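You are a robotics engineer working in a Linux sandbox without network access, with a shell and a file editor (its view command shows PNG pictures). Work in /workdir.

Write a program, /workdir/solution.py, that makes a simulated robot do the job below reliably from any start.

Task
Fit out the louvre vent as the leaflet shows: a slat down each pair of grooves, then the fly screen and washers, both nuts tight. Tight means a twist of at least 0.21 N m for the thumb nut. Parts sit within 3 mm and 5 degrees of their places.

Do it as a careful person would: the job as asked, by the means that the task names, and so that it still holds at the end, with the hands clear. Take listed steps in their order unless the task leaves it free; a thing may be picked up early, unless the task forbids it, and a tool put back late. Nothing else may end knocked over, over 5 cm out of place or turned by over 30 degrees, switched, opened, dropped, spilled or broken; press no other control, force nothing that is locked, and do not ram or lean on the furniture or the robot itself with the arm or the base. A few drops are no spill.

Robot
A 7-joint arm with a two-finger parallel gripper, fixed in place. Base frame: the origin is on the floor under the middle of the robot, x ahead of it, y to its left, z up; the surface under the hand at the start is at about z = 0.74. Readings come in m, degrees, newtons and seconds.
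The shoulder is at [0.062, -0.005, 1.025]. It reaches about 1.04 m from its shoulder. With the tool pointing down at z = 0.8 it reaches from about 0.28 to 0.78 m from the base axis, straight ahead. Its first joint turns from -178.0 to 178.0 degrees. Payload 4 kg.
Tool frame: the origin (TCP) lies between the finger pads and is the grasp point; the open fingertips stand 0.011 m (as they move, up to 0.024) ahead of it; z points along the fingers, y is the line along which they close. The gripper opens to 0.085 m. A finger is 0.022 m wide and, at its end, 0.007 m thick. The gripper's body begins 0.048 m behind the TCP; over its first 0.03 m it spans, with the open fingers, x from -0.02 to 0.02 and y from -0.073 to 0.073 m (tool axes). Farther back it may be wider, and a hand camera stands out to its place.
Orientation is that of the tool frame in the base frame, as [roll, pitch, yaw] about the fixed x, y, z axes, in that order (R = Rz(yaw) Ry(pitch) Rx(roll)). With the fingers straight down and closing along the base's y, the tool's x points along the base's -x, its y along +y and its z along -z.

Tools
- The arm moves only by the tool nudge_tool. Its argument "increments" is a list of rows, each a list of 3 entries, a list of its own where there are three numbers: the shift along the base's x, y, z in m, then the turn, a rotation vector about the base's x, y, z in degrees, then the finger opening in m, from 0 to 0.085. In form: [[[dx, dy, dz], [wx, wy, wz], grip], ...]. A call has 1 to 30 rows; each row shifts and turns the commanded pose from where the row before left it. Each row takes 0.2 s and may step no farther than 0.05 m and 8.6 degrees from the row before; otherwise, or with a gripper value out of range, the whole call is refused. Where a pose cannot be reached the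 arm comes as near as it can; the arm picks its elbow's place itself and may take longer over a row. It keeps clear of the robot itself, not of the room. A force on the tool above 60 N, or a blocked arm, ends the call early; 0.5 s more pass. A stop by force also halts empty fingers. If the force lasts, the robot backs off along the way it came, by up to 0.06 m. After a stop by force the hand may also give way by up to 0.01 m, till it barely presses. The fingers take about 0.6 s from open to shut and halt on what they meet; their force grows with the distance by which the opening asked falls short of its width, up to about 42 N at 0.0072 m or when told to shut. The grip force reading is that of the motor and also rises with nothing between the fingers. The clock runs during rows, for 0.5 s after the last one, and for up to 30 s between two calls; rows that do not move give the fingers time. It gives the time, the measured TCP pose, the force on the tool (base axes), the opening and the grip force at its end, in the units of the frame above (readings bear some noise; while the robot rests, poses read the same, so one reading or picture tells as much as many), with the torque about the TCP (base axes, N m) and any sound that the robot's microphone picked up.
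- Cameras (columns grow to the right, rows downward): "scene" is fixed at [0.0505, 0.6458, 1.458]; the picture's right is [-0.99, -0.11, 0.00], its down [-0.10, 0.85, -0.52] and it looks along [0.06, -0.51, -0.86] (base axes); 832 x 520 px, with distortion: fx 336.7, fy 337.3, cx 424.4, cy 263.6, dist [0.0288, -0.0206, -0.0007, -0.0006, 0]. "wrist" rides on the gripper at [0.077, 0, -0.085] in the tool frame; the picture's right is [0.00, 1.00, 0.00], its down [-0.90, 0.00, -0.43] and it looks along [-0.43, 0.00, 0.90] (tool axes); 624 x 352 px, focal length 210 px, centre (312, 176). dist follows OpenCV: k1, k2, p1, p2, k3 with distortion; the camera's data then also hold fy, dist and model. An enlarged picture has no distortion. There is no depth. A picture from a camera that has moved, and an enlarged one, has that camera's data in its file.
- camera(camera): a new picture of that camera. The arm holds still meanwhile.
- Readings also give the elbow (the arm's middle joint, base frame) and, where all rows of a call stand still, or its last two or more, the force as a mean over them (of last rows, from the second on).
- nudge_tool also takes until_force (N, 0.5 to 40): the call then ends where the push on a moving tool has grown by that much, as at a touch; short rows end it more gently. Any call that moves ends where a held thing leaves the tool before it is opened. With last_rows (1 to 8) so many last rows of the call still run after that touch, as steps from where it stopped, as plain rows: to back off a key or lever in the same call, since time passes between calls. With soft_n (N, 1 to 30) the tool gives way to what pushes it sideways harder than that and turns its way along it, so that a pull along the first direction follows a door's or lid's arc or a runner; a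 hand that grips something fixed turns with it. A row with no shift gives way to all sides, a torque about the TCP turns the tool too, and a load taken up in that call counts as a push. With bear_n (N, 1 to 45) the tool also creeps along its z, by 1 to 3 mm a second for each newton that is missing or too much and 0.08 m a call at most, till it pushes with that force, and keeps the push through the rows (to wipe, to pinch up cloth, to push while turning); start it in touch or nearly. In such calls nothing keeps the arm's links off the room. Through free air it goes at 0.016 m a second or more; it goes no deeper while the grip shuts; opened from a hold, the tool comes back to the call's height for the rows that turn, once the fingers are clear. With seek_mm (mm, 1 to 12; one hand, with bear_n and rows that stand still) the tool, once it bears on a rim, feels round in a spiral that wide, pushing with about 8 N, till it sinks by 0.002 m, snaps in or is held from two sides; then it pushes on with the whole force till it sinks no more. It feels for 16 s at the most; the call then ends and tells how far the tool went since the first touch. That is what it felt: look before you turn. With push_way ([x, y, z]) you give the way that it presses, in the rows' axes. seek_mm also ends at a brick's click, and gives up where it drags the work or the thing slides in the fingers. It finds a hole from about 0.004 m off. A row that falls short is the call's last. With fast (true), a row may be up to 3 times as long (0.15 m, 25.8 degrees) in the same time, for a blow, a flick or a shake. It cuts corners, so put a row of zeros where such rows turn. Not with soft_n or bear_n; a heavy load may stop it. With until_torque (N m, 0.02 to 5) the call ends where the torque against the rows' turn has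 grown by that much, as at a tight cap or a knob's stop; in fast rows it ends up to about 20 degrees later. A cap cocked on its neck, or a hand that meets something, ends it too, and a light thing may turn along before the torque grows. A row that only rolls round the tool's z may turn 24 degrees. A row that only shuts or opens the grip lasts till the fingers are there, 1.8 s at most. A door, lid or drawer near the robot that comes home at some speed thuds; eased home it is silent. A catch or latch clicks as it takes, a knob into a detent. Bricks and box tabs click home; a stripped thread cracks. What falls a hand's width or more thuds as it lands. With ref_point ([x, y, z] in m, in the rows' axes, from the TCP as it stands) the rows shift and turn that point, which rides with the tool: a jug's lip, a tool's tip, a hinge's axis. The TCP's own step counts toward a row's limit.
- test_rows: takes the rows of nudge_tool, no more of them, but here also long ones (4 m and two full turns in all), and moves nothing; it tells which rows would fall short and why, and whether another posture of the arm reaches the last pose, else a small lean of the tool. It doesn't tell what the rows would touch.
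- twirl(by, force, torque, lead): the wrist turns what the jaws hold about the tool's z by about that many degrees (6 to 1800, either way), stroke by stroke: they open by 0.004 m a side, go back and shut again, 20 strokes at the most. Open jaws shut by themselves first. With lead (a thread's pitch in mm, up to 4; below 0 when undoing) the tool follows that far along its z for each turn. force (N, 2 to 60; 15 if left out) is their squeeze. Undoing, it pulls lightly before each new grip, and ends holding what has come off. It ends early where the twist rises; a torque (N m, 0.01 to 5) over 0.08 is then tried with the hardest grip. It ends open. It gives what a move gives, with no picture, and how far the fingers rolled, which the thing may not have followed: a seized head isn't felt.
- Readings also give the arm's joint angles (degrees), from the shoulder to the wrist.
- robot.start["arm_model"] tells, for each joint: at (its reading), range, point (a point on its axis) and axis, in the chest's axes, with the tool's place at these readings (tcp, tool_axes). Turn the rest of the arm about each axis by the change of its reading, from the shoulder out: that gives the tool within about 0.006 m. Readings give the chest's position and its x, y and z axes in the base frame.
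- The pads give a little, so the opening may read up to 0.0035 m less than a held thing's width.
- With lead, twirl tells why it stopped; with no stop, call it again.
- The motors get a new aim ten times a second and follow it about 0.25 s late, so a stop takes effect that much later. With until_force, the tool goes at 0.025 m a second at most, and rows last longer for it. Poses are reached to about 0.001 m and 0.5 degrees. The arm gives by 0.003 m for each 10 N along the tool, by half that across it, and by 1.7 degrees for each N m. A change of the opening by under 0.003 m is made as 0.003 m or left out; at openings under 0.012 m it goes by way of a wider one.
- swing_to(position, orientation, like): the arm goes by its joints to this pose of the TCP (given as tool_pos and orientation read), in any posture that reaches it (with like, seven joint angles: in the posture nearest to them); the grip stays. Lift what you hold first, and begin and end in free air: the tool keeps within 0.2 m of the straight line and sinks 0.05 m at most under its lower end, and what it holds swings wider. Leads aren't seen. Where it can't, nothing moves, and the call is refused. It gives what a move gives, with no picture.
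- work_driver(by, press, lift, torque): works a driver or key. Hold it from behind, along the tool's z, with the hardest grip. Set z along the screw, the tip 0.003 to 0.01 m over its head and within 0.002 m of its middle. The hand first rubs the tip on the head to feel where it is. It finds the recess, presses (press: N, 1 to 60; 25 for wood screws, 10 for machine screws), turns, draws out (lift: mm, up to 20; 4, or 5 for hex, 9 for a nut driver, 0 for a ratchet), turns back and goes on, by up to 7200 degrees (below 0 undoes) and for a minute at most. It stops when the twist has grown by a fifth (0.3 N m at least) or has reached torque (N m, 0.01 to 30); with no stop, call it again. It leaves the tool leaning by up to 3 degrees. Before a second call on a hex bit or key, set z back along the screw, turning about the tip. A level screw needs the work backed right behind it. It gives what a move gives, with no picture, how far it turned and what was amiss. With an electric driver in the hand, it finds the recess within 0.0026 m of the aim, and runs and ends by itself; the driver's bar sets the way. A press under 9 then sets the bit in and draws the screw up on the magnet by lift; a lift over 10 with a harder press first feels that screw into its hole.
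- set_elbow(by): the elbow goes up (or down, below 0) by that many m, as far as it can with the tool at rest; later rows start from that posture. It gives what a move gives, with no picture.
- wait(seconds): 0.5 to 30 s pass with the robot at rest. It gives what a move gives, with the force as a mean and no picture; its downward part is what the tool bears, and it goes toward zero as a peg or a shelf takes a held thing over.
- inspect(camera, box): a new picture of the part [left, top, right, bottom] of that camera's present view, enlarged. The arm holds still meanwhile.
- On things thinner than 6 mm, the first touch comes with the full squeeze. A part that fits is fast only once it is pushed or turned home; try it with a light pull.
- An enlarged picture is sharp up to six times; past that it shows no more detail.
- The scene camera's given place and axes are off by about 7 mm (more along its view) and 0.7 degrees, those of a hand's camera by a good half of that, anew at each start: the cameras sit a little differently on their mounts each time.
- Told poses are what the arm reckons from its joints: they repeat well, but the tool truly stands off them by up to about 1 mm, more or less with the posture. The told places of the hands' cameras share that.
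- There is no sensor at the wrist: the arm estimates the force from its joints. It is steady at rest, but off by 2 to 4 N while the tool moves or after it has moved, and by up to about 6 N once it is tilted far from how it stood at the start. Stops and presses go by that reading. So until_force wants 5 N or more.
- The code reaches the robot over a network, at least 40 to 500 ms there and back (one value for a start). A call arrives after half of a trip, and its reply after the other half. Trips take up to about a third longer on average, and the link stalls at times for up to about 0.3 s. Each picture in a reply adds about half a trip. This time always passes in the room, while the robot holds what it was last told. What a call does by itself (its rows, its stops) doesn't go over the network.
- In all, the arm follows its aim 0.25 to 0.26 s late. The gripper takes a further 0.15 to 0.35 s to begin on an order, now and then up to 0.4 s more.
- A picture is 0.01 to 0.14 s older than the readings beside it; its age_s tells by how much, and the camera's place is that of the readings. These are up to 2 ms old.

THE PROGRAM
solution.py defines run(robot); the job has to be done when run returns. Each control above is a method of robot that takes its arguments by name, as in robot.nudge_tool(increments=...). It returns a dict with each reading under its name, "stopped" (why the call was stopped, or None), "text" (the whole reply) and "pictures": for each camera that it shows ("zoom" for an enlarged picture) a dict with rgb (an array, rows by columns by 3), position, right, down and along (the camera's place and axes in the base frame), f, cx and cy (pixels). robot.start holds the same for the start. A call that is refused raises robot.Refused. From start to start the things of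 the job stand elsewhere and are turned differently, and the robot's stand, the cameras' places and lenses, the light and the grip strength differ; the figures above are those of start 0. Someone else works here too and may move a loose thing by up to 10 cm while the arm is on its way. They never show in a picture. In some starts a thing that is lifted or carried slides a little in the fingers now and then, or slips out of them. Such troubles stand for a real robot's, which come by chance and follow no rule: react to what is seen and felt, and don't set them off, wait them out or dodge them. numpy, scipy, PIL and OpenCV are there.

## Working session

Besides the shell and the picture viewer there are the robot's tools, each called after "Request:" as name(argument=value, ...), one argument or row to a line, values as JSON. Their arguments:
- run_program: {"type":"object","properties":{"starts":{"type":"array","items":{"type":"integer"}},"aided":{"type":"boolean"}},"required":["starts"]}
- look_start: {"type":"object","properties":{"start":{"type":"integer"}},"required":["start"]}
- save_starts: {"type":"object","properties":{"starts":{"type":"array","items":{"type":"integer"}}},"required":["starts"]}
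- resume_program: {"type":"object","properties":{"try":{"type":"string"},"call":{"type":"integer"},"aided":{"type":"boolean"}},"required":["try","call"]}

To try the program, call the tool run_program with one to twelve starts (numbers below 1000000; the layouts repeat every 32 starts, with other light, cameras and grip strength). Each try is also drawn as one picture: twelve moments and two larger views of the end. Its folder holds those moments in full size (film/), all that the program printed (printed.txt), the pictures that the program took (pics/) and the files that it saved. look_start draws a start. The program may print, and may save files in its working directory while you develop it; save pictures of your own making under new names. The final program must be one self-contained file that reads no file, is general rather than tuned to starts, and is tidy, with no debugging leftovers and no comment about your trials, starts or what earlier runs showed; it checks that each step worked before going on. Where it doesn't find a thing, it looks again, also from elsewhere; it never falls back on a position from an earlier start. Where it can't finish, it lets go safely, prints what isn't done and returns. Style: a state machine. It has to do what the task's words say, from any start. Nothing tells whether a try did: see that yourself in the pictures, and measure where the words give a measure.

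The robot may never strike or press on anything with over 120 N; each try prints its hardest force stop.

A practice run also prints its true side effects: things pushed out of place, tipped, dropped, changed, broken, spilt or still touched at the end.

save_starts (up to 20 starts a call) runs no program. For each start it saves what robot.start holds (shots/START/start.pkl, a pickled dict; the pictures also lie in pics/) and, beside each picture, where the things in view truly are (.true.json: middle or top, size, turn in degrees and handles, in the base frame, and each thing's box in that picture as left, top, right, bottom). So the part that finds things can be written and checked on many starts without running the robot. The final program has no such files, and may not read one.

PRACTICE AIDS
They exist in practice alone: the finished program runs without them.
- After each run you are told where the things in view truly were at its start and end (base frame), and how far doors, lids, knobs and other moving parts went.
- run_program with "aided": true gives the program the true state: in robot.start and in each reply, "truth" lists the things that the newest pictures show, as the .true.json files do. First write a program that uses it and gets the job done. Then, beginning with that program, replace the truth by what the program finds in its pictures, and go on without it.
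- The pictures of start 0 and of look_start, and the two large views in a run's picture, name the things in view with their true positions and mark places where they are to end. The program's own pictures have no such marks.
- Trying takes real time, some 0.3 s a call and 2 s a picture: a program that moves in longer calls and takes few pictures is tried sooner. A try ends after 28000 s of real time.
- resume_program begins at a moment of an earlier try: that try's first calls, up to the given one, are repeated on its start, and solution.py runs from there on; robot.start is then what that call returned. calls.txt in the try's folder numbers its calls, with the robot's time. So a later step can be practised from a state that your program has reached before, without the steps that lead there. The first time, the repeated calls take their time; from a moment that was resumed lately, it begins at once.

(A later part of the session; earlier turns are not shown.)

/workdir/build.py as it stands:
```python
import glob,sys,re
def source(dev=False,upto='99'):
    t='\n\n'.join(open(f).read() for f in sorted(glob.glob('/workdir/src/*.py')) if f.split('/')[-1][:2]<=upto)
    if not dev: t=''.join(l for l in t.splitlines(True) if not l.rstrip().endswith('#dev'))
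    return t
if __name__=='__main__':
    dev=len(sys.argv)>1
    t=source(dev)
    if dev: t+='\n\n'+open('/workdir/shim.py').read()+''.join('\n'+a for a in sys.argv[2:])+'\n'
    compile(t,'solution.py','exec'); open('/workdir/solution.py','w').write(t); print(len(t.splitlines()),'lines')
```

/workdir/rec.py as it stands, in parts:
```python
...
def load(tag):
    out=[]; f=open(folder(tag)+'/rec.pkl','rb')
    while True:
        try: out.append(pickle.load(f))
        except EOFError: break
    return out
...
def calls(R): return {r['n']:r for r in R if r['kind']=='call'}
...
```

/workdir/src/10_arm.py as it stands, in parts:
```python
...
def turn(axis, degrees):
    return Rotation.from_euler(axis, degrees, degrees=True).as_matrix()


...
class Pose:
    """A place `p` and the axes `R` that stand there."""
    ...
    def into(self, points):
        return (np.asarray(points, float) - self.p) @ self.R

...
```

```bash
cd /workdir && cut -c1-190 runs/010_start0/log.txt | head -150
```

```text
0 0s STATE survey
2 4s travel [0.4840 0.0151 1.12] q [-5.93 16.91 0.0000 74.48 -10.96 91.74 105.89] got [0.4271 -0.0112 1.10 0.1196 -0.3380 -0.0431 0.4066]
3 4s fit [-1.96 2.27 2.67 0.00 0.00 -0.03] sup 1.00 215 doubt [0.18 0.20 0.41 0.00 0.00 0.10] views (3) survey
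3 4s STATE calibrate
6 16s travel [0.4732 0.1472 1.12] q [22.71 9.22 0.0000 84.01 4.51 76.28 -23.40] got [-0.0080 0.0812 0.2000 -0.2124 -0.1104 0.1249 0.4050]
7 16s fit [-1.64 5.40 0.00 0.00 0.00 1.64] sup 0.49 123 doubt [0.27 0.39 0.00 0.00 0.00 0.11] views (3 7) find_leaflet
7 16s fit [3.02 -0.40 0.00 0.00 0.00 0.31] sup 0.58 152 doubt [0.20 1.03 0.00 0.00 0.00 0.10] views (3 7) find_leaflet
7 16s fit [-2.23 1.63 0.00 0.00 0.00 0.28] sup 0.41 107 doubt [0.19 0.90 0.00 0.00 0.00 0.10] views (3 7) find_leaflet
9 22s travel [0.4478 0.1384 0.9881] q [21.52 19.01 0.0000 94.55 2.68 69.05 43.06] got [-0.5238 -0.0147 -0.6000 0.1532 0.3194 -0.1474 -0.1586]
12 29s travel [0.4683 0.0594 0.9662] q [-6.86 22.48 0.0000 97.98 -22.08 67.82 117.37] got [-1.64 0.2235 -1.90 -0.2759 0.5793 -0.0195 -0.2683]
15 36s travel [0.4147 0.2619 0.9791] q [34.21 14.48 0.0000 103.97 -4.13 50.68 18.71] got [0.6922 0.1207 1.30 -0.1685 -0.5655 0.3227 0.7934]
17 39s travel [0.4583 0.1496 0.9883] q [20.60 24.99 0.0000 85.87 -0.0000 77.73 0.0000] got [-0.1981 0.0078 -0.1000 0.0258 0.1000 0.0664 0.2000]
19 43s travel [0.3939 -0.0032 0.9791] q [1.42 0.6248 0.0000 120.63 2.88 47.58 -12.56] got [5.88 -0.3248 6.40 0.3743 -0.3817 -0.1833 0.6590]
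21 46s travel [0.4430 0.1512 0.9881] q [19.67 19.01 0.0000 94.55 -2.68 69.05 -43.06] got [0.9276 -0.1147 1.10 0.1532 -0.0194 -0.1474 0.4586]
24 52s travel [0.4141 0.2111 0.9733] q [42.79 20.16 0.0000 98.27 17.56 66.16 -109.98] got [-0.3863 0.0422 -0.2000 -0.0656 0.0389 -0.0594 0.1781]
26 55s travel [0.3798 0.2690 0.9255] q [64.18 37.15 0.0000 92.97 34.25 78.25 -139.40] got [1.12 0.0465 2.00 -0.0665 -0.7454 -0.4491 0.8047]
27 55s fit [-3.01 3.08 -2.15 0.00 0.00 0.02] sup 0.99 1862 doubt [0.06 0.06 0.20 0.00 0.00 0.05] views (20 22 25 27) calibrate
27 55s groove shade 0.6176
27 55s groove shade 0.8864
27 55s fit [0.02 -0.01 -0.04 0.00 0.00 -0.01] sup 0.99 3514 doubt [0.05 0.05 0.15 0.00 0.00 0.03] views (20 22 25 27) calibrate
27 55s mount [-2.91 -1.94 1.05 0.2210 0.0520 -0.0176] vent [0.4489 0.1503 0.7955] -0.0158 10
27 55s fit [-0.95 1.81 0.00 0.00 0.00 0.32] sup 0.83 666 doubt [0.07 0.25 0.00 0.00 0.00 0.04] views (20 22 25 27) find_leaflet
27 55s STATE choose_step
27 55s STATE find_slats
30 67s travel [0.3426 0.3591 1.04] q [51.82 12.87 0.0000 93.34 -0.0000 62.39 0.0000] got [-3.52 0.2276 -4.20 -0.3360 1.30 0.3084 -0.9000]
31 67s fit [0.52 0.08 0.00 0.00 0.00 0.06] sup 1.00 122 doubt [0.34 0.18 0.00 0.00 0.00 0.17] views (31) find_slats
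31 67s red 0.3069
31 67s fit [0.30 0.01 0.00 0.00 0.00 0.07] sup 1.00 122 doubt [0.33 0.15 0.00 0.00 0.00 0.15] views (31) find_slats
31 67s red 0.3206
31 67s fit [0.98 -0.34 0.00 0.00 0.00 -0.00] sup 0.98 119 doubt [0.34 0.19 0.00 0.00 0.00 0.19] views (31) find_slats
31 67s red 0.3025
31 67s fit [-1.06 1.43 0.00 0.00 0.00 0.01] sup 0.99 121 doubt [0.37 0.18 0.00 0.00 0.00 0.18] views (31) find_slats
31 67s red 0.2869
31 67s fit [0.16 0.14 0.00 0.00 0.00 0.06] sup 1.00 107 doubt [0.51 0.15 0.00 0.00 0.00 0.15] views (31) find_slats
31 67s red 0.3314
31 67s fit [-0.05 0.36 0.00 0.00 0.00 0.03] sup 1.00 89 doubt [0.50 0.17 0.00 0.00 0.00 0.20] views (31) find_slats
31 67s red 0.3510
31 67s slats 6 ([0.4028 0.4278 0.8025] [0.4489 0.4256 0.8025] [0.3573 0.4302 0.8025] [0.3114 0.4323 0.8025] [0.4947 0.4234 0.8025] [0.5405 0.4212 0.8025])
31 67s STATE choose_step
31 67s STATE take_slat
31 67s plan 0 slat 3 -1 0.0260 (30 0.0000 16.00 16 139.66)
33 76s travel [0.3154 0.5100 0.8628] q [62.11 34.16 10.00 106.98 -60.16 24.30 84.75] got [-0.2145 -0.2589 0.1000 0.4210 -0.5402 0.2030 0.7478]
35 78s fit [-0.49 0.39 0.00 0.00 0.00 0.03] sup 1.00 36 doubt [0.26 0.81 0.00 0.00 0.00 0.61] views (35) take_slat
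36 78s fit [0.08 -0.01 0.00 0.00 0.00 0.07] sup 1.00 56 doubt [0.05 0.51 0.00 0.00 0.00 0.32] views (35 36) take_slat
41 84s fit [-0.98 -0.25 0.00 0.00 0.00 0.07] sup 0.98 82 doubt [0.03 0.15 0.00 0.00 0.00 0.10] views (40 41) take_slat
41 84s fit [-0.03 -0.29 -1.54 0.00 0.00 0.15] sup 0.99 142 doubt [0.05 0.13 0.10 0.00 0.00 0.09] views (35 36 40 41) take_slat
46 88s fit [-0.13 0.00 -0.62 0.00 -0.33 -0.02] sup 1.00 62 doubt [0.82 0.14 2.25 0.00 1.59 0.10] views (45 46) slat_in_hand
46 88s fit [-0.15 0.02 0.00 0.00 0.00 -0.02] sup 1.00 62 doubt [0.03 0.12 0.00 0.00 0.00 0.09] views (45 46) slat_in_hand
50 93s fit [0.60 -0.03 -1.57 0.00 0.05 -0.08] sup 1.00 62 doubt [0.96 0.17 2.36 0.00 1.66 0.11] views (49 50) slat_in_hand
50 93s fit [-0.43 0.09 0.00 0.00 0.00 -0.10] sup 1.00 62 doubt [0.03 0.15 0.00 0.00 0.00 0.10] views (49 50) slat_in_hand
50 93s STATE insert_slat
53 105s travel [0.3018 0.1504 0.8942] q [73.93 26.92 0.0000 128.95 45.42 59.78 150.09] got [-3.63 0.0756 -4.20 -0.2539 1.08 1.32 -0.9886]
56 105s fit [1.92 -0.21 -3.06 0.00 2.02 -0.33] sup 1.00 64 doubt [1.21 0.15 2.46 0.00 1.78 0.10] views (55 56) slat_in_hand
56 105s fit [-2.18 -0.23 0.00 0.00 0.00 -0.29] sup 0.83 50 doubt [0.04 0.15 0.00 0.00 0.00 0.10] views (55 56) slat_in_hand
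56 105s fit [0.47 -0.15 -0.12 0.00 0.00 -0.01] sup 0.96 255 doubt [0.22 0.21 0.24 0.00 0.00 0.10] views (54) measure_vent
60 109s fit [2.92 -0.48 -3.83 0.00 2.61 -0.29] sup 1.00 64 doubt [0.98 0.15 2.40 0.00 1.68 0.10] views (59 60) slat_in_hand
60 109s fit [-2.32 -0.49 0.00 0.00 0.00 -0.26] sup 0.78 47 doubt [0.03 0.18 0.00 0.00 0.00 0.12] views (59 60) slat_in_hand
60 109s fit [-0.21 0.33 -0.07 0.00 0.00 0.00] sup 0.88 220 doubt [0.21 0.20 0.22 0.00 0.00 0.09] views (58) measure_vent
65 116s enter 0 True [-0.0028 -0.0001 0.0034] [-0.5556 0.1893 -4.32] [0.0000 -0.3000 2.90]
66 117s   stop: nudge_tool stopped in row 2: the force on the tool changed by as much as was asked; the commanded pose now lies on the row's line, as far along as the tool got
66 117s deep False [-0.6036 -0.0619 -10.48] [0.2000 0.3000 -3.60]
71 121s fit [0.00 1.00 -1.12 0.00 -0.45 -0.27] sup 0.29 16 doubt [0.70 0.39 4.36 0.00 1.93 0.28] views (71) insert_slat
71 121s STATE choose_step
71 121s STATE take_slat
71 121s plan 1 slat 2 -1 0.0360 (20 0.0000 16.00 16 102.39)
74 132s travel [0.3603 0.4889 0.8628] q [52.45 36.35 0.0000 95.59 -20.80 33.11 50.55] got [-0.8451 0.0495 -1.10 -0.3897 1.30 0.2856 -0.6546]
76 134s fit [-0.83 -0.05 0.00 0.00 0.00 0.13] sup 1.00 52 doubt [0.26 0.34 0.00 0.00 0.00 0.30] views (76) take_slat
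77 134s fit [0.17 -0.08 0.00 0.00 0.00 0.18] sup 1.00 72 doubt [0.05 0.29 0.00 0.00 0.00 0.18] views (76 77) take_slat
82 140s fit [-0.91 0.22 0.00 0.00 0.00 -0.14] sup 1.00 84 doubt [0.03 0.14 0.00 0.00 0.00 0.09] views (81 82) take_slat
82 140s fit [-0.07 0.15 -1.73 0.00 0.00 -0.13] sup 1.00 160 doubt [0.06 0.12 0.13 0.00 0.00 0.08] views (76 77 81 82) take_slat
87 144s fit [-0.04 0.43 -1.24 0.00 -0.78 -0.17] sup 1.00 58 doubt [0.57 0.12 2.16 0.00 1.53 0.09] views (86 87) slat_in_hand
87 144s fit [0.03 0.45 0.00 0.00 0.00 -0.18] sup 1.00 58 doubt [0.03 0.11 0.00 0.00 0.00 0.08] views (86 87) slat_in_hand
91 149s fit [0.25 0.17 -1.99 0.00 -0.29 0.03] sup 1.00 58 doubt [0.67 0.19 2.39 0.00 1.62 0.12] views (90 91) slat_in_hand
91 149s fit [-0.46 0.41 0.00 0.00 0.00 -0.08] sup 1.00 58 doubt [0.03 0.15 0.00 0.00 0.00 0.10] views (90 91) slat_in_hand
91 149s STATE insert_slat
94 161s travel [0.3357 0.1506 0.8944] q [67.06 20.75 0.0000 134.72 56.45 49.13 149.01] got [-3.46 0.1500 -4.30 -0.0151 1.15 1.27 -1.51]
97 161s fit [5.38 -0.16 -6.15 0.00 4.32 -0.26] sup 0.97 62 doubt [1.22 0.12 2.17 0.00 1.78 0.08] views (96 97) slat_in_hand
97 161s fit [-1.54 -0.19 0.00 0.00 0.00 -0.22] sup 0.88 49 doubt [0.03 0.15 0.00 0.00 0.00 0.10] views (96 97) slat_in_hand
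97 161s fit [-0.21 -0.23 0.01 0.00 0.00 0.02] sup 0.89 255 doubt [0.15 0.15 0.20 0.00 0.00 0.07] views (95) measure_vent
101 165s fit [5.03 -0.14 -5.79 0.00 4.00 -0.27] sup 0.92 59 doubt [1.25 0.12 2.20 0.00 1.83 0.09] views (100 101) slat_in_hand
101 165s fit [-1.38 -0.27 0.00 0.00 0.00 -0.04] sup 1.00 56 doubt [0.03 0.16 0.00 0.00 0.00 0.11] views (100 101) slat_in_hand
101 165s fit [0.13 0.13 -0.17 0.00 0.00 -0.02] sup 0.86 248 doubt [0.13 0.14 0.16 0.00 0.00 0.06] views (99) measure_vent
110 176s enter 0 True [-0.0018 -0.0000 0.0057] [0.3250 0.0363 -6.00] [4.10 -1.00 -1.60]
111 178s deep True [-0.1828 0.0238 -35.65] [3.00 2.00 0.1000]
116 183s fit [-0.24 -0.45 -0.43 0.00 0.80 0.00] sup 0.66 38 doubt [0.63 0.31 3.13 0.00 1.59 0.20] views (116) insert_slat
116 183s STATE choose_step
116 183s STATE take_slat
116 183s plan 2 slat 0 -1 0.0360 (20 0.0000 16.00 16 91.01)
119 195s travel [0.4058 0.4864 0.8628] q [48.22 39.18 0.0000 89.71 -20.82 37.12 53.98] got [-0.6168 0.1198 -0.6000 -0.2141 0.4209 0.0773 -0.1849]
121 196s fit [-0.62 -0.18 0.00 0.00 0.00 0.08] sup 1.00 52 doubt [0.25 0.36 0.00 0.00 0.00 0.31] views (121) take_slat
122 196s fit [-0.02 -0.03 0.00 0.00 0.00 0.09] sup 1.00 72 doubt [0.05 0.30 0.00 0.00 0.00 0.19] views (121 122) take_slat
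128 204s fit [-0.79 -0.15 0.00 0.00 0.00 -0.12] sup 1.00 84 doubt [0.03 0.15 0.00 0.00 0.00 0.09] views (127 128) take_slat
128 204s fit [-0.04 -0.26 -1.55 0.00 0.00 0.06] sup 0.99 154 doubt [0.05 0.14 0.12 0.00 0.00 0.10] views (121 122 127 128) take_slat
133 208s fit [-0.30 0.17 -0.89 0.00 -0.84 0.05] sup 1.00 58 doubt [0.53 0.12 2.14 0.00 1.50 0.08] views (132 133) slat_in_hand
133 208s fit [-0.01 0.20 0.00 0.00 0.00 0.03] sup 1.00 58 doubt [0.03 0.11 0.00 0.00 0.00 0.08] views (132 133) slat_in_hand
137 213s fit [0.76 0.02 -2.33 0.00 0.48 0.09] sup 1.00 58 doubt [0.75 0.17 2.37 0.00 1.64 0.12] views (136 137) slat_in_hand
137 213s fit [-0.78 0.20 0.00 0.00 0.00 0.06] sup 1.00 56 doubt [0.03 0.15 0.00 0.00 0.00 0.10] views (136 137) slat_in_hand
137 213s STATE insert_slat
141 227s   REFUSED swing_to it found no way there; nothing moved
141 227s swing refused [105.30 16.20 65.40 135.40 14.50 11.40 -101.60] [106.77 21.52 60.00 133.74 37.54 23.81 -159.48]
142 231s   REFUSED swing_to it found no way there; nothing moved
142 231s swing refused [103.80 17.30 55.50 135.60 46.60 25.70 -167.70] [104.18 34.17 60.00 132.39 24.42 25.38 -168.74]
143 233s travel [0.3697 0.1502 0.8942] q [104.18 34.17 60.00 132.39 24.42 25.38 -168.74] got [-3.88 -14.47 -9.10 2.71 22.48 2.62 -6.76]
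146 233s fit [0.87 0.19 -2.46 0.00 0.65 -0.21] sup 0.97 56 doubt [0.67 0.13 2.27 0.00 1.57 0.09] views (145 146) slat_in_hand
146 233s fit [-0.87 0.15 0.00 0.00 0.00 -0.17] sup 1.00 56 doubt [0.03 0.14 0.00 0.00 0.00 0.10] views (145 146) slat_in_hand
146 233s fit [-0.28 0.07 0.31 0.00 0.00 0.02] sup 0.93 327 doubt [0.09 0.10 0.14 0.00 0.00 0.05] views (144) measure_vent
150 235s fit [0.91 0.01 -2.69 0.00 0.63 -0.25] sup 0.97 56 doubt [0.69 0.14 2.31 0.00 1.59 0.10] views (149 150) slat_in_hand
150 235s fit [-0.93 -0.09 0.00 0.00 0.00 -0.17] sup 1.00 56 doubt [0.03 0.16 0.00 0.00 0.00 0.11] views (149 150) slat_in_hand
150 235s fit [0.08 0.18 -0.22 0.00 0.00 0.01] sup 0.93 329 doubt [0.09 0.10 0.14 0.00 0.00 0.05] views (148) measure_vent
159 246s enter 0 True [-0.0014 -0.0332 -0.0597] [-23.32 32.39 55.74] [0.5000 -1.10 -1.40]
160 248s deep True [-23.32 32.39 55.74] [0.4000 -1.20 -1.30]
165 252s fit [-0.00 0.38 -2.55 0.00 -0.20 -0.05] sup 0.01 1 doubt [0.70 0.84 3.40 0.00 1.97 0.49] views (165) insert_slat
165 252s STATE choose_step
165 252s STATE take_slat
165 252s plan 3 slat 1 -1 0.0360 (20 0.0000 16.00 16 97.14)
170 270s travel [0.4519 0.4842 0.8628] q [44.42 42.47 0.0000 82.82 -20.44 41.57 56.47] got [-1.02 0.0300 -1.60 0.0837 1.74 -0.4696 -1.07]
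172 271s fit [-0.81 0.05 0.00 0.00 0.00 -0.06] sup 1.00 52 doubt [0.25 0.35 0.00 0.00 0.00 0.31] views (172) take_slat
173 271s fit [-0.05 -0.06 0.00 0.00 0.00 0.09] sup 0.93 67 doubt [0.05 0.29 0.00 0.00 0.00 0.19] views (172 173) take_slat
178 277s fit [-0.73 -0.29 0.00 0.00 0.00 0.07] sup 1.00 84 doubt [0.03 0.15 0.00 0.00 0.00 0.09] views (177 178) take_slat
178 277s fit [-0.03 -0.24 -1.44 0.00 0.00 0.02] sup 0.99 154 doubt [0.05 0.14 0.12 0.00 0.00 0.09] views (172 173 177 178) take_slat
183 281s fit [-0.07 0.61 -1.29 0.00 -0.69 -0.10] sup 1.00 58 doubt [0.54 0.12 2.15 0.00 1.50 0.08] views (182 183) slat_in_hand
183 281s fit [-0.11 0.64 0.00 0.00 0.00 -0.11] sup 1.00 58 doubt [0.03 0.11 0.00 0.00 0.00 0.08] views (182 183) slat_in_hand
187 286s fit [0.45 0.54 -1.95 0.00 -0.73 -0.03] sup 1.00 58 doubt [0.60 0.18 2.37 0.00 1.61 0.12] views (186 187) slat_in_hand
187 286s fit [0.13 0.75 0.00 0.00 0.00 -0.14] sup 1.00 58 doubt [0.03 0.15 0.00 0.00 0.00 0.10] views (186 187) slat_in_hand
187 286s STATE insert_slat
192 305s travel [0.4037 0.1503 0.8940] q [98.03 36.03 60.00 129.37 21.01 22.94 -161.25] got [2.37 -0.3265 4.10 1.43 -2.91 -0.5413 4.35]
195 305s fit [5.75 -0.31 -5.59 0.00 3.89 -0.19] sup 1.00 62 doubt [0.97 0.13 2.25 0.00 1.67 0.09] views (194 195) slat_in_hand
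195 305s fit [-0.51 0.20 0.00 0.00 0.00 -0.47] sup 0.98 55 doubt [0.03 0.21 0.00 0.00 0.00 0.14] views (194 195) slat_in_hand
195 305s fit [0.06 0.02 -0.14 0.00 0.00 -0.00] sup 0.91 256 doubt [0.07 0.12 0.16 0.00 0.00 0.05] views (193) measure_vent
199 308s fit [1.45 -0.20 -1.76 0.00 0.61 -0.22] sup 1.00 58 doubt [0.59 0.14 2.40 0.00 1.61 0.10] views (198 199) slat_in_hand
199 308s fit [0.07 -0.35 0.00 0.00 0.00 -0.06] sup 1.00 58 doubt [0.03 0.14 0.00 0.00 0.00 0.10] views (198 199) slat_in_hand
199 308s fit [0.03 -0.03 0.07 0.00 0.00 -0.00] sup 0.88 226 doubt [0.07 0.11 0.12 0.00 0.00 0.05] views (197) measure_vent
208 320s   stop: nudge_tool stopped in row 1: the force on the tool changed by as much as was asked; the commanded pose now lies on the row's line, as far along as the tool got
208 320s enter 0 False [0.0016 -0.0002 -0.0013] [1.02 0.2159 1.80] [1.20 0.9000 0.5000]
216 329s enter 0.0012 True [-0.0010 -0.0016 0.0051] [0.5972 1.62 -5.14] [1.90 -0.3000 2.10]
217 330s   stop: nudge_tool stopped in row 3: the force on the tool changed by as much as was asked; the commanded pose now lies on the row's line, as far along as the tool got
217 330s deep False [2.44 2.39 -18.52] [0.0000 -1.90 -1.20]
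222 335s fit [-0.13 1.47 -3.50 0.00 0.53 0.16] sup 0.27 17 doubt [0.64 0.46 3.24 0.00 1.65 0.35] views (222) insert_slat
222 335s STATE choose_step
222 335s STATE take_slat
222 335s plan 4 slat 4 -1 0.0360 (20 0.0000 16.00 16 99.38)
227 352s travel [0.4978 0.4821 0.8628] q [41.05 46.22 0.0000 74.88 -19.84 46.47 58.18] got [-1.35 0.0845 -2.30 0.0154 2.14 -0.3651 -1.28]
229 353s fit [-1.07 0.31 0.00 0.00 0.00 -0.04] sup 1.00 52 doubt [0.25 0.34 0.00 0.00 0.00 0.30] views (229) take_slat
230 353s fit [0.24 -0.10 0.00 0.00 0.00 0.14] sup 0.97 70 doubt [0.05 0.28 0.00 0.00 0.00 0.18] views (229 230) take_slat
240 364s fit [-0.68 -0.38 0.00 0.00 0.00 -0.02] sup 1.00 84 doubt [0.03 0.14 0.00 0.00 0.00 0.09] views (239 240) take_slat
240 364s fit [-0.06 -0.33 -1.26 0.00 0.00 0.02] sup 1.00 158 doubt [0.07 0.15 0.14 0.00 0.00 0.10] views (229 230 239 240) take_slat
245 369s fit [0.22 0.54 -1.29 0.00 -0.49 -0.20] sup 1.00 58 doubt [0.57 0.12 2.15 0.00 1.51 0.08] views (244 245) slat_in_hand
245 369s fit [0.01 0.57 0.00 0.00 0.00 -0.21] sup 1.00 58 doubt [0.03 0.11 0.00 0.00 0.00 0.08] views (244 245) slat_in_hand
249 374s fit [0.48 0.26 -2.46 0.00 0.04 -0.16] sup 1.00 58 doubt [0.65 0.18 2.37 0.00 1.61 0.12] views (248 249) slat_in_hand
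249 374s fit [-0.76 0.50 0.00 0.00 0.00 -0.25] sup 1.00 58 doubt [0.03 0.14 0.00 0.00 0.00 0.09] views (248 249) slat_in_hand
```

View /workdir/runs/010_start0/film.png

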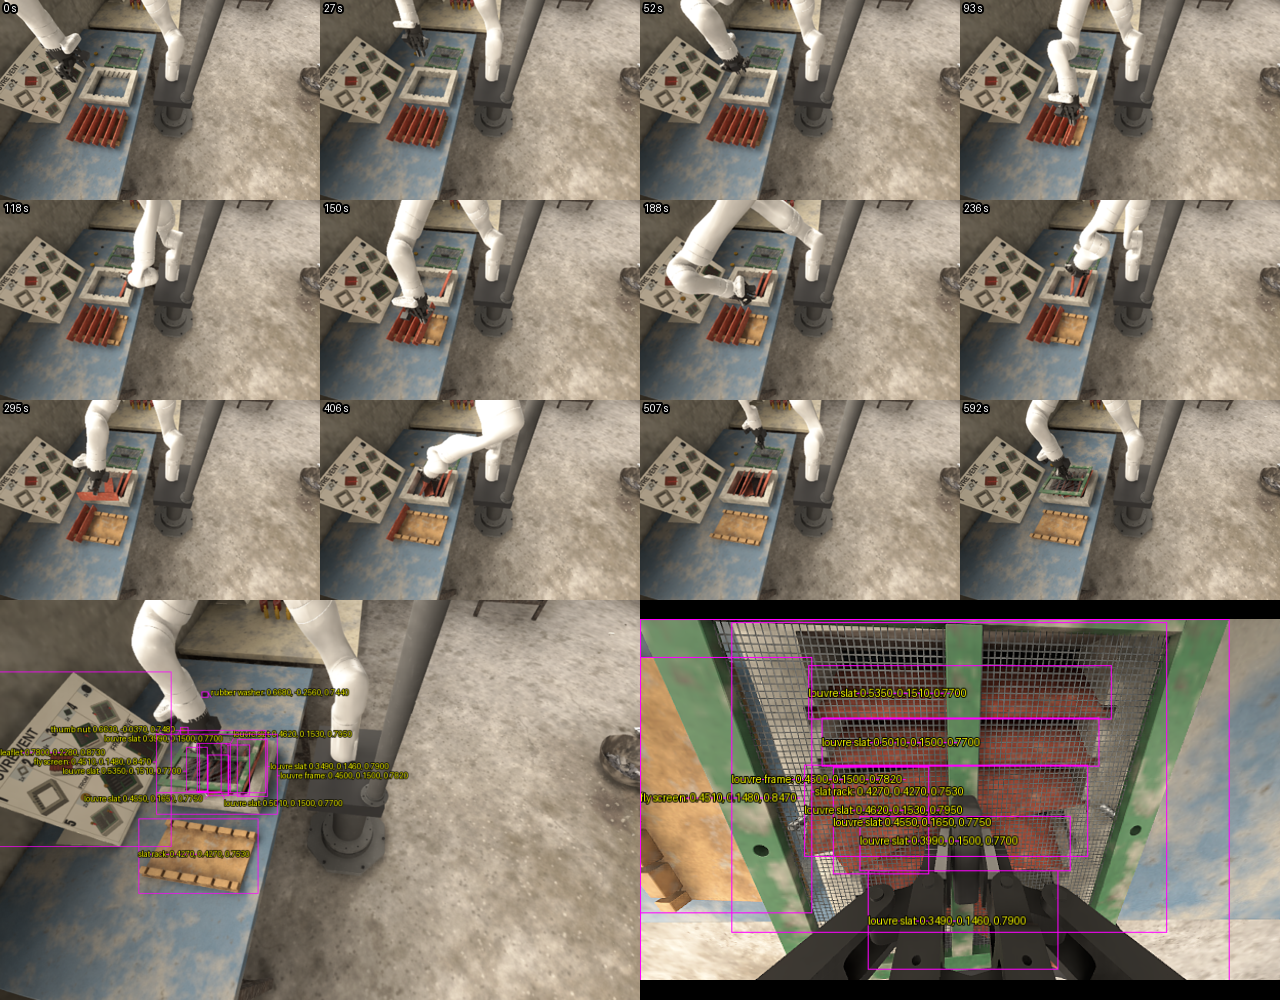

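```bash
cd /workdir && python rec.py 010 45 49 55 59 86 90 96 100 58
```

```text
(no output)
```

View /workdir/v1.png

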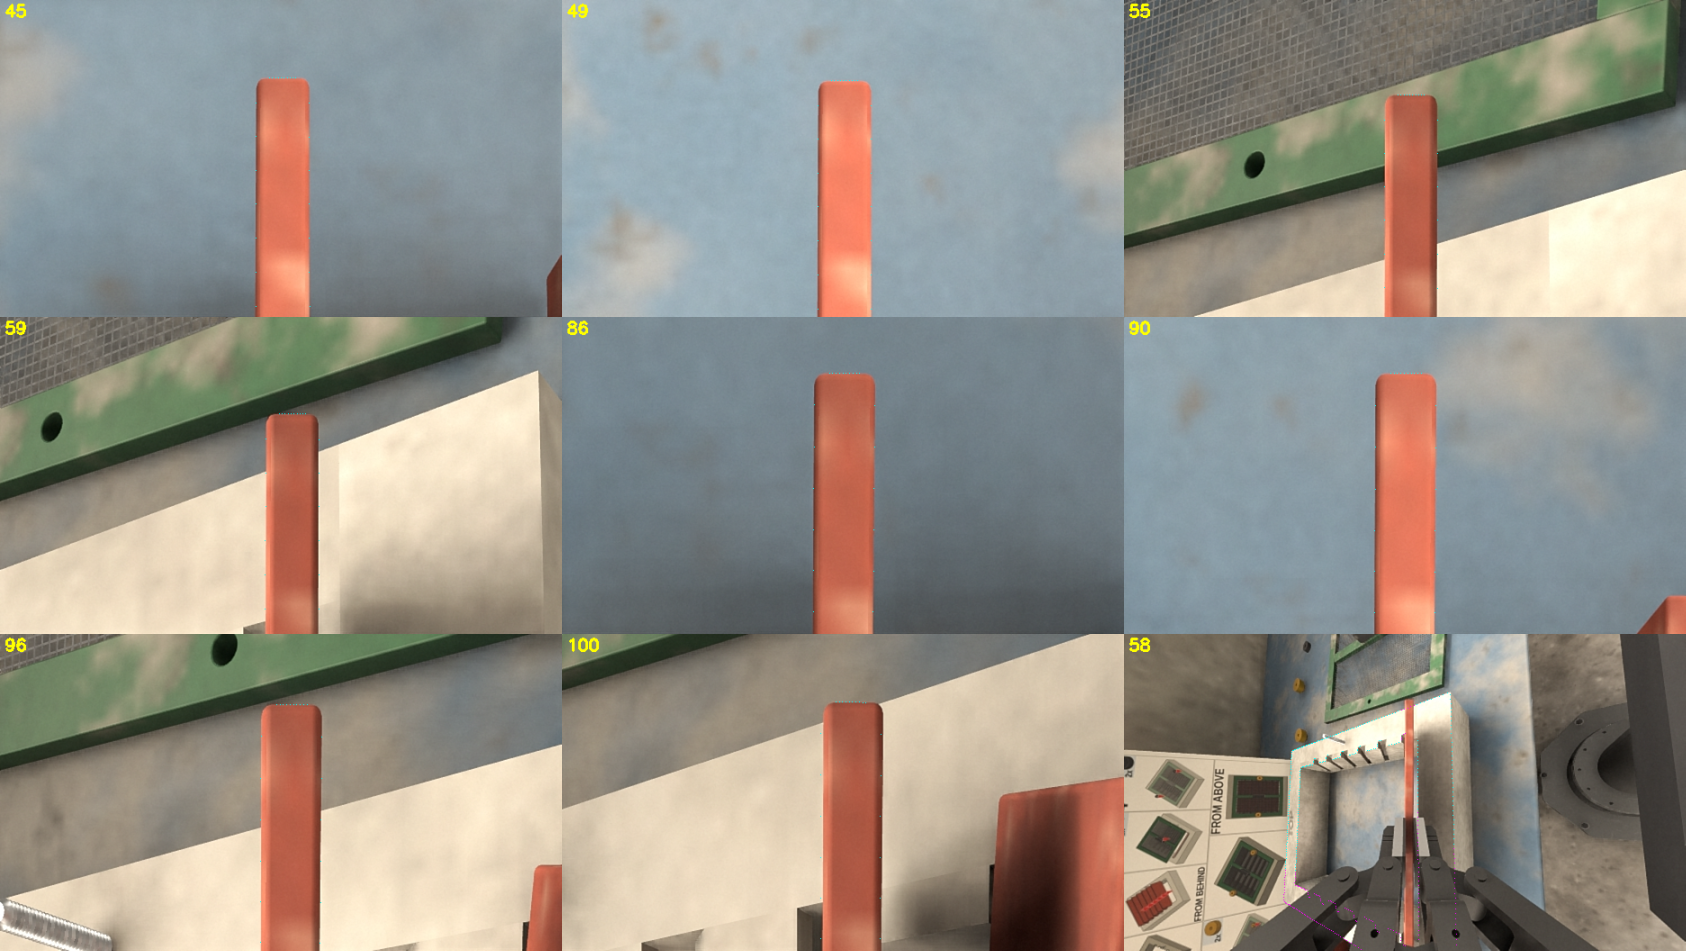

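```bash
cd /workdir && cat > held.py <<'E'
import sys
from rec import *
def held(tag,a,b,name='louvre slat'):
    R=load(tag); C=calls(R); pose=None
    for n in range(0,b+1):
        if n not in C: continue
        r=C[n]['reply']
        if r.get('tool_pos'): pose=Pose(r['tool_pos'],turn('xyz',r['orientation'])); last=r
        if n<a: continue
        T=[t for t in r.get('truth',[]) if t['name']==name]
        s=''
        if T:
            t=min(T,key=lambda t:np.linalg.norm(np.array(t['centre'])-pose.p))
            s='%s in tool %s yaw %s tilt %s z %s'%(t['centre'],np.round(pose.into(t['centre'])*1e3,1),t.get('yaw'),t.get('tilt'),t.get('foot_top_z'))
        kw=C[n]['kw']; inc=kw.get('increments')
        d=np.round(np.sum([i[0] for i in inc],0)*1e3,1) if inc else ''
        print(n,C[n]['name'][:6],d,s,*((r['contact_force'],r['finger_gap'],r['grip_force']) if r.get('tool_pos') else ()),'STOP' if r.get('stopped') else '')
if __name__=='__main__': held(sys.argv[1],int(sys.argv[2]),int(sys.argv[3]),*sys.argv[4:])
E
python held.py 010 40 71
```

```text
40 camera  [0.312, 0.433, 0.775] in tool [-19.4   0.9  32.9] yaw -93.0 tilt 0 z [0.748, 0.802] 
41 inspec  [0.312, 0.433, 0.775] in tool [-19.4   0.9  32.9] yaw -93.0 tilt 0 z [0.748, 0.802] 
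42 nudge_ [0. 0. 0.] [0.312, 0.433, 0.775] in tool [-19.2   1.   32.5] yaw -93.0 tilt 1 z [0.748, 0.802] [-1.4, 0.9, 2.2] 0.0061 40.7 
43 wait  [0.312, 0.433, 0.775] in tool [-19.2   1.   32.4] yaw -93.0 tilt 1 z [0.748, 0.802] [-1.4, 0.8, 2.2] 0.0061 41.3 
44 camera  [0.312, 0.433, 0.775] in tool [-19.2   1.   32.4] yaw -93.0 tilt 1 z [0.748, 0.802] 
45 inspec  [0.312, 0.433, 0.775] in tool [-19.2   1.   32.4] yaw -93.0 tilt 1 z [0.748, 0.802] 
46 inspec  [0.312, 0.433, 0.775] in tool [-19.2   1.   32.4] yaw -93.0 tilt 1 z [0.748, 0.802] 
47 nudge_ [-0.1  0.  70. ] [0.311, 0.433, 0.845] in tool [-19.7   0.6  32.8] yaw -93.0 tilt 0 z [0.818, 0.872] [-1.3, 1.1, 1.1] 0.0061 40.8 
48 camera  [0.311, 0.433, 0.845] in tool [-19.7   0.6  32.8] yaw -93.0 tilt 0 z [0.818, 0.872] 
49 inspec  [0.311, 0.433, 0.845] in tool [-19.7   0.6  32.8] yaw -93.0 tilt 0 z [0.818, 0.872] 
50 inspec  [0.311, 0.433, 0.845] in tool [-19.7   0.6  32.8] yaw -93.0 tilt 0 z [0.818, 0.872] 
51 swing_  [0.305, 0.347, 0.879] in tool [-19.8   0.4  32.2] yaw -41.0 tilt 10 z [0.851, 0.906] [-0.1, 0.1, -1.5] 0.0061 40.7 
52 swing_  [0.32, 0.195, 0.883] in tool [-22.5   0.   38.7] yaw 52.0 tilt 28 z [0.854, 0.912] [-0.6, 0.2, -1.4] 0.0061 41.0 
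53 swing_  [0.327, 0.15, 0.858] in tool [-22.2   0.   38. ] yaw 88.0 tilt 35 z [0.83, 0.885] [-0.1, 1.0, -3.5] 0.0061 40.8 
54 camera  [0.327, 0.15, 0.858] in tool [-22.2   0.   38. ] yaw 88.0 tilt 35 z [0.83, 0.885] 
55 inspec  [0.327, 0.15, 0.858] in tool [-22.2   0.   38. ] yaw 88.0 tilt 35 z [0.83, 0.885] 
56 inspec  [0.327, 0.15, 0.858] in tool [-22.2   0.   38. ] yaw 88.0 tilt 35 z [0.83, 0.885] 
57 nudge_ [  0.3   0.3 -35.1] [0.327, 0.15, 0.823] in tool [-21.6   0.4  38.7] yaw 88.0 tilt 35 z [0.795, 0.85] [1.5, -1.2, -1.5] 0.0061 40.5 
58 camera  [0.328, 0.15, 0.823] in tool [-21.9  -0.5  39.2] yaw 88.0 tilt 35 z [0.795, 0.85] 
59 inspec  [0.328, 0.15, 0.823] in tool [-21.9  -0.5  39.2] yaw 88.0 tilt 35 z [0.795, 0.85] 
60 inspec  [0.328, 0.15, 0.823] in tool [-21.9  -0.5  39.2] yaw 88.0 tilt 35 z [0.795, 0.85] 
61 nudge_ [ 2.5 -0.3 -3.7] [0.33, 0.149, 0.819] in tool [-21.6   0.2  38.6] yaw 88.0 tilt 35 z [0.791, 0.846] [3.0, -2.0, -2.9] 0.0061 40.9 
62 nudge_ [ 1.3  0.7 -2. ] [0.331, 0.151, 0.817] in tool [-21.8   0.3  38.7] yaw 89.0 tilt 35 z [0.79, 0.844] [0.8, -0.9, -1.9] 0.0061 41.0 
63 nudge_ [ 0.1 -0.6 -0.2] [0.332, 0.15, 0.817] in tool [-22.3  -0.4  38.6] yaw 89.0 tilt 35 z [0.789, 0.844] [1.8, -0.5, -2.1] 0.0061 40.4 
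64 nudge_ [-0.1  0.2 -0.1] [0.332, 0.15, 0.817] in tool [-22.2  -0.4  38.7] yaw 89.0 tilt 35 z [0.789, 0.844] [1.8, -0.5, -2.2] 0.0061 40.9 
65 nudge_ [ 6.2  0.2 -9.2] [0.338, 0.149, 0.81] in tool [-21.   -1.   39.2] yaw 88.0 tilt 37 z [0.777, 0.842] [0.0, -0.3, 2.9] 0.0061 41.0 
66 nudge_ [ 12.3  -0.7 -17.8] [0.341, 0.148, 0.804] in tool [-20.   -0.2  40.4] yaw 85.0 tilt 38 z [0.767, 0.842] [0.2, 0.3, -3.6] 0.0061 40.6 STOP
67 nudge_ [0. 0. 0.] [0.352, 0.145, 0.79] in tool [-26.9  -1.8  57.7] yaw 78.0 tilt 44 z [0.74, 0.84] [0.7, -2.5, -2.7] 0.013 0.2 
68 nudge_ [-11.8  -0.   18.3] [0.352, 0.145, 0.79] in tool [-37.8  -1.5  76.8] yaw 78.0 tilt 44 z [0.74, 0.84] [0.3, 0.3, -2.3] 0.013 0.1 
69 nudge_ [ 0.  0. 20.] [0.352, 0.145, 0.79] in tool [-46.2   9.8  91.1] yaw 78.0 tilt 44 z [0.74, 0.84] [1.9, 0.4, -2.2] 0.013 0.1 
70 camera  [0.352, 0.145, 0.79] in tool [-46.2   9.8  91.1] yaw 78.0 tilt 44 z [0.74, 0.84] 
71 inspec  [0.352, 0.145, 0.79] in tool [-46.2   9.8  91.1] yaw 78.0 tilt 44 z [0.74, 0.84] 
```

```bash
cd /workdir && cat > slides.py <<'E'
import sys
from rec import *
def slides(tag):
    R=load(tag); C=calls(R); prev=None; t0=0
    for n in sorted(C):
        r=C[n]['reply']
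        if not r.get('tool_pos'): continue
        pose=Pose(r['tool_pos'],turn('xyz',r['orientation']))
        if r['grip_force']<8 or r['finger_gap']<0.003: prev=None; continue
        T=[t for t in r.get('truth',[]) if t['name'] in('louvre slat','fly screen','rubber washer','thumb nut')]
        if not T: continue
        t=min(T,key=lambda t:np.linalg.norm(np.array(t['centre'])-pose.p)); c=pose.into(t['centre'])*1e3
        if np.linalg.norm(c)>90: continue
        if prev is None: t0=r['time_s']; print('grip',n,t['name'],np.round(c,1),'gap',r['finger_gap'],'F',r['grip_force'])
        elif np.linalg.norm(c-prev)>2.2: print('   ',n,C[n]['name'],'+%.0fs'%(r['time_s']-t0),'moved',np.round(c-prev,1),'world',np.round(pose.R@(c-prev),1),t.get('yaw'),t.get('tilt'),t.get('foot_top_z'))
        prev=c
if __name__=='__main__':
    for t in sys.argv[1:]: print(t); slides(t)
E
python slides.py 010;  cut -c1-170 runs/010_start0/log.txt | tail -n +151 | grep -v "take_slat"
```

```text
010
grip 42 louvre slat [-19.2   1.   32.5] gap 0.0061 F 40.7
    52 swing_to +16s moved [-2.7 -0.4  6.5] world [ 2.4 -3.  -6. ] 52.0 28 [0.854, 0.912]
grip 83 louvre slat [-14.    0.8  35.3] gap 0.0061 F 40.9
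    93 swing_to +16s moved [-0.9 -0.8  4.8] world [ 2.6 -1.9 -3.7] 68.0 31 [0.859, 0.914]
    111 nudge_tool +36s moved [ 13.8  26.4 -21.6] world [-36.   -5.5   5.3] 78.0 44 [0.74, 0.84]
grip 129 louvre slat [-13.7   0.8  35.5] gap 0.0061 F 40.7
grip 179 louvre slat [-13.4   0.2  35.5] gap 0.0061 F 40.5
    217 nudge_tool +51s moved [-1.2  0.5 -2.5] world [-1.5  1.9  1.4] 97.0 38 [0.764, 0.85]
grip 241 louvre slat [-13.5   0.4  35.3] gap 0.0061 F 40.6
grip 295 louvre slat [-14.    0.3  34.8] gap 0.0061 F 40.8
    324 nudge_tool +38s moved [  8.7  27.8 -16.9] world [-33.6  -2.3  -0.4] 90.0 38 [0.771, 0.819]
grip 341 fly screen [ 0.4  0.4 19.6] gap 0.014 F 41.7
    350 swing_to +13s moved [-0.7 -0.1  3.2] world [-0.7  0.1 -3.2] -90.0 1 [0.861, 0.895]
249 374s STATE insert_slat
256 394s travel [0.4379 0.1509 0.8937] q [96.91 44.89 70.00 125.52 -11.27 21.33 -126.05] got [1.69 -1.19 2.70 1.78 -0.5350 -0.3350 2.45]
259 394s fit [1.06 -0.63 -2.41 0.00 0.31 -0.45] sup 1.00 58 doubt [0.65 0.13 2.31 0.00 1.62 0.09] views (258 259) slat_in_hand
259 394s fit [-0.40 -0.70 0.00 0.00 0.00 -0.38] sup 1.00 58 doubt [0.03 0.13 0.00 0.00 0.00 0.09] views (258 259) slat_in_hand
259 394s fit [0.12 0.01 0.11 0.00 0.00 0.02] sup 0.87 193 doubt [0.13 0.12 0.19 0.00 0.00 0.07] views (257) measure_vent
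263 398s fit [0.80 0.17 -2.35 0.00 -0.02 -0.60] sup 1.00 58 doubt [0.67 0.16 2.32 0.00 1.59 0.11] views (262 263) slat_in_hand
263 398s fit [-0.34 0.22 0.00 0.00 0.00 -0.61] sup 1.00 58 doubt [0.03 0.17 0.00 0.00 0.00 0.11] views (262 263) slat_in_hand
263 398s fit [-0.46 0.11 0.11 0.00 0.00 -0.05] sup 0.85 181 doubt [0.16 0.12 0.17 0.00 0.00 0.07] views (261) measure_vent
272 409s enter 0 True [-0.0024 -0.0006 0.0054] [-0.3841 0.6485 -5.93] [3.30 -1.20 0.4000]
273 411s   stop: nudge_tool stopped in row 2: the force on the tool changed by as much as was asked; the commanded pose now lies on the row's line, as far along as the to
273 411s deep False [0.2240 0.8488 -8.47] [2.60 -3.10 0.1000]
278 416s fit [0.00 1.19 2.62 0.00 -0.38 -0.24] sup 0.69 40 doubt [0.70 0.24 4.24 0.00 1.91 0.17] views (278) insert_slat
278 416s STATE choose_step
278 416s plan 5 slat 5 -1 0.0360 (20 0.0000 16.00 16 104.40)
282 430s travel [0.5435 0.4799 0.8628] q [38.06 50.52 0.0000 65.68 -19.12 51.95 59.26] got [-0.5607 0.1837 -1.10 -0.4819 1.22 0.1472 -0.8623]
299 446s fit [0.19 0.55 -0.93 0.00 -0.31 -0.21] sup 1.00 58 doubt [0.59 0.12 2.14 0.00 1.53 0.09] views (298 299) slat_in_hand
299 446s fit [0.01 0.56 0.00 0.00 0.00 -0.20] sup 1.00 58 doubt [0.03 0.11 0.00 0.00 0.00 0.08] views (298 299) slat_in_hand
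303 451s fit [0.81 0.36 -2.33 0.00 -0.12 -0.03] sup 1.00 58 doubt [0.60 0.17 2.35 0.00 1.60 0.11] views (302 303) slat_in_hand
303 451s fit [-0.22 0.57 0.00 0.00 0.00 -0.11] sup 1.00 58 doubt [0.03 0.17 0.00 0.00 0.00 0.11] views (302 303) slat_in_hand
303 451s STATE insert_slat
307 465s travel [0.4714 0.1506 0.8942] q [94.49 55.42 80.00 121.49 -42.83 27.96 -93.40] got [1.61 -1.52 2.30 1.91 0.3325 -0.0650 1.70]
310 465s fit [-0.85 -0.46 1.22 0.00 0.22 -0.16] sup 1.00 58 doubt [0.68 0.12 2.21 0.00 1.55 0.08] views (309 310) slat_in_hand
310 465s fit [-0.45 -0.48 0.00 0.00 0.00 -0.15] sup 1.00 58 doubt [0.03 0.12 0.00 0.00 0.00 0.08] views (309 310) slat_in_hand
310 465s fit [0.05 0.07 -0.01 0.00 0.00 0.02] sup 0.97 160 doubt [0.30 0.15 0.32 0.00 0.00 0.08] views (308) measure_vent
314 469s fit [0.40 -0.35 -2.01 0.00 0.51 -0.30] sup 1.00 58 doubt [0.62 0.12 2.18 0.00 1.54 0.09] views (313 314) slat_in_hand
314 469s fit [-1.03 -0.38 0.00 0.00 0.00 -0.21] sup 1.00 56 doubt [0.03 0.14 0.00 0.00 0.00 0.10] views (313 314) slat_in_hand
314 469s fit [-0.25 0.38 -0.12 0.00 0.00 -0.04] sup 0.97 154 doubt [0.33 0.15 0.29 0.00 0.00 0.07] views (312) measure_vent
323 481s enter 0 True [-0.0012 -0.0006 0.0052] [0.6901 0.5736 -5.32] [1.70 0.4000 -0.9000]
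324 483s   stop: nudge_tool stopped in row 3: the force on the tool changed by as much as was asked; the commanded pose now lies on the row's line, as far along as the to
324 483s deep False [0.4495 0.3114 -27.76] [1.90 -3.10 0.6000]
329 488s fit [-0.31 -0.16 -0.55 0.00 0.89 -0.14] sup 0.98 57 doubt [0.61 0.24 2.98 0.00 1.58 0.17] views (329) insert_slat
331 496s travel [0.3897 0.1512 0.9567] q [29.41 7.08 0.0000 118.37 7.92 44.87 -34.61] got [0.1921 0.0198 0.6000 0.0324 -0.2205 -0.1694 0.7067]
332 496s STATE choose_step
332 496s STATE find_screen
333 499s travel [0.3900 -0.0415 1.15] q [-7.18 -5.89 0.0000 94.68 -0.0000 79.81 0.0000] got [4.98 0.0881 4.70 -0.1786 0.5000 0.2904 -0.4000]
334 499s fit [-1.76 -2.67 0.00 0.00 0.00 -0.27] sup 0.95 339 doubt [0.22 0.17 0.00 0.00 0.00 0.11] views (334) find_screen
334 499s STATE choose_step
334 499s STATE take_screen
335 507s travel [0.4425 -0.1594 0.8443] q [-22.64 29.57 0.0000 109.38 -0.0000 41.05 18.36] got [0.1361 0.0321 0.3000 -0.0796 0.1000 0.0475 -0.0625]
337 508s fit [0.86 0.09 0.00 0.00 0.00 -0.05] sup 0.93 291 doubt [0.44 0.07 0.00 0.00 0.00 0.06] views (337) take_screen
340 512s fit [-0.00 0.01 0.00 0.00 0.00 0.04] sup 0.81 175 doubt [10.00 0.09 0.00 0.00 0.00 0.08] views (340) take_screen
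343 516s fit [0.00 0.03 -0.24 -0.06 0.02 -0.17] sup 0.97 190 doubt [4.00 0.11 0.07 0.05 0.07 0.07] views (343) screen_in_hand
345 516s fit [-0.55 -0.03 0.08 -0.03 0.05 0.03] sup 0.99 424 doubt [0.03 0.05 0.01 0.02 0.05 0.02] views (343 344 345) screen_in_hand
347 523s fit [0.01 0.18 -0.29 0.12 -0.03 -0.07] sup 0.85 165 doubt [4.00 0.12 0.09 0.05 0.08 0.08] views (347) screen_in_hand
349 523s fit [0.29 -0.05 -0.28 -0.01 -0.20 0.05] sup 0.97 416 doubt [0.03 0.05 0.02 0.03 0.05 0.02] views (347 348 349) screen_in_hand
349 523s STATE fit_screen
350 528s travel [0.4490 0.1507 0.9003] q [21.01 24.22 0.0000 104.99 -0.3146 50.65 -20.81] got [-1.51 0.0754 -1.40 -0.1879 0.3146 0.1463 0.2096]
351 528s fit [1.08 -0.56 -0.14 0.00 0.00 -0.02] sup 0.73 182 doubt [0.11 0.11 0.16 0.00 0.00 0.07] views (351) fit_screen
353 530s fit [-0.02 0.27 1.29 0.76 0.76 0.43] sup 0.64 123 doubt [4.00 0.25 0.23 0.14 0.22 0.19] views (353) screen_in_hand
355 530s fit [0.61 -0.09 -0.68 0.65 0.42 0.01] sup 0.61 265 doubt [0.09 0.08 0.03 0.04 0.09 0.04] views (353 354 355) screen_in_hand
363 540s   stop: nudge_tool stopped in row 2: the force on the tool changed by as much as was asked; the commanded pose now lies on the row's line, as far along as the to
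363 540s enter [0.0000 0.0000] False [2.61 1.94 47.78] [-0.6000 -0.4000 9.80]
371 548s   stop: nudge_tool stopped in row 2: the force on the tool changed by as much as was asked; the commanded pose now lies on the row's line, as far along as the to
371 548s enter [0.0020 0.0000] False [3.62 1.25 47.47] [-0.6000 -1.90 8.60]
379 557s   stop: nudge_tool stopped in row 2: the force on the tool changed by as much as was asked; the commanded pose now lies on the row's line, as far along as the to
379 557s enter [-0.0020 0.0000] False [-1.08 1.35 47.37] [-1.00 -3.10 6.90]
387 566s   stop: nudge_tool stopped in row 2: the force on the tool changed by as much as was asked; the commanded pose now lies on the row's line, as far along as the to
387 566s enter [0.0010 0.0017] False [3.31 3.05 47.27] [-0.8000 -3.10 7.10]
395 574s   stop: nudge_tool stopped in row 2: the force on the tool changed by as much as was asked; the commanded pose now lies on the row's line, as far along as the to
395 574s enter [-0.0010 -0.0017] False [0.2214 -1.20 46.97] [-0.9000 -2.60 6.60]
403 583s   stop: nudge_tool stopped in row 2: the force on the tool changed by as much as was asked; the commanded pose now lies on the row's line, as far along as the to
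403 583s enter [-0.0010 0.0017] False [0.9185 2.90 47.07] [-0.7000 -2.80 7.50]
411 592s   stop: nudge_tool stopped in row 1: the force on the tool changed by as much as was asked; the commanded pose now lies on the row's line, as far along as the to
411 592s enter [0.0010 -0.0017] False [2.05 -3.09 43.46] [-1.20 -2.50 8.80]
411 592s SETBACK the screen does not go over the studs
412 592s END real 498.65 cpu 23.02
```

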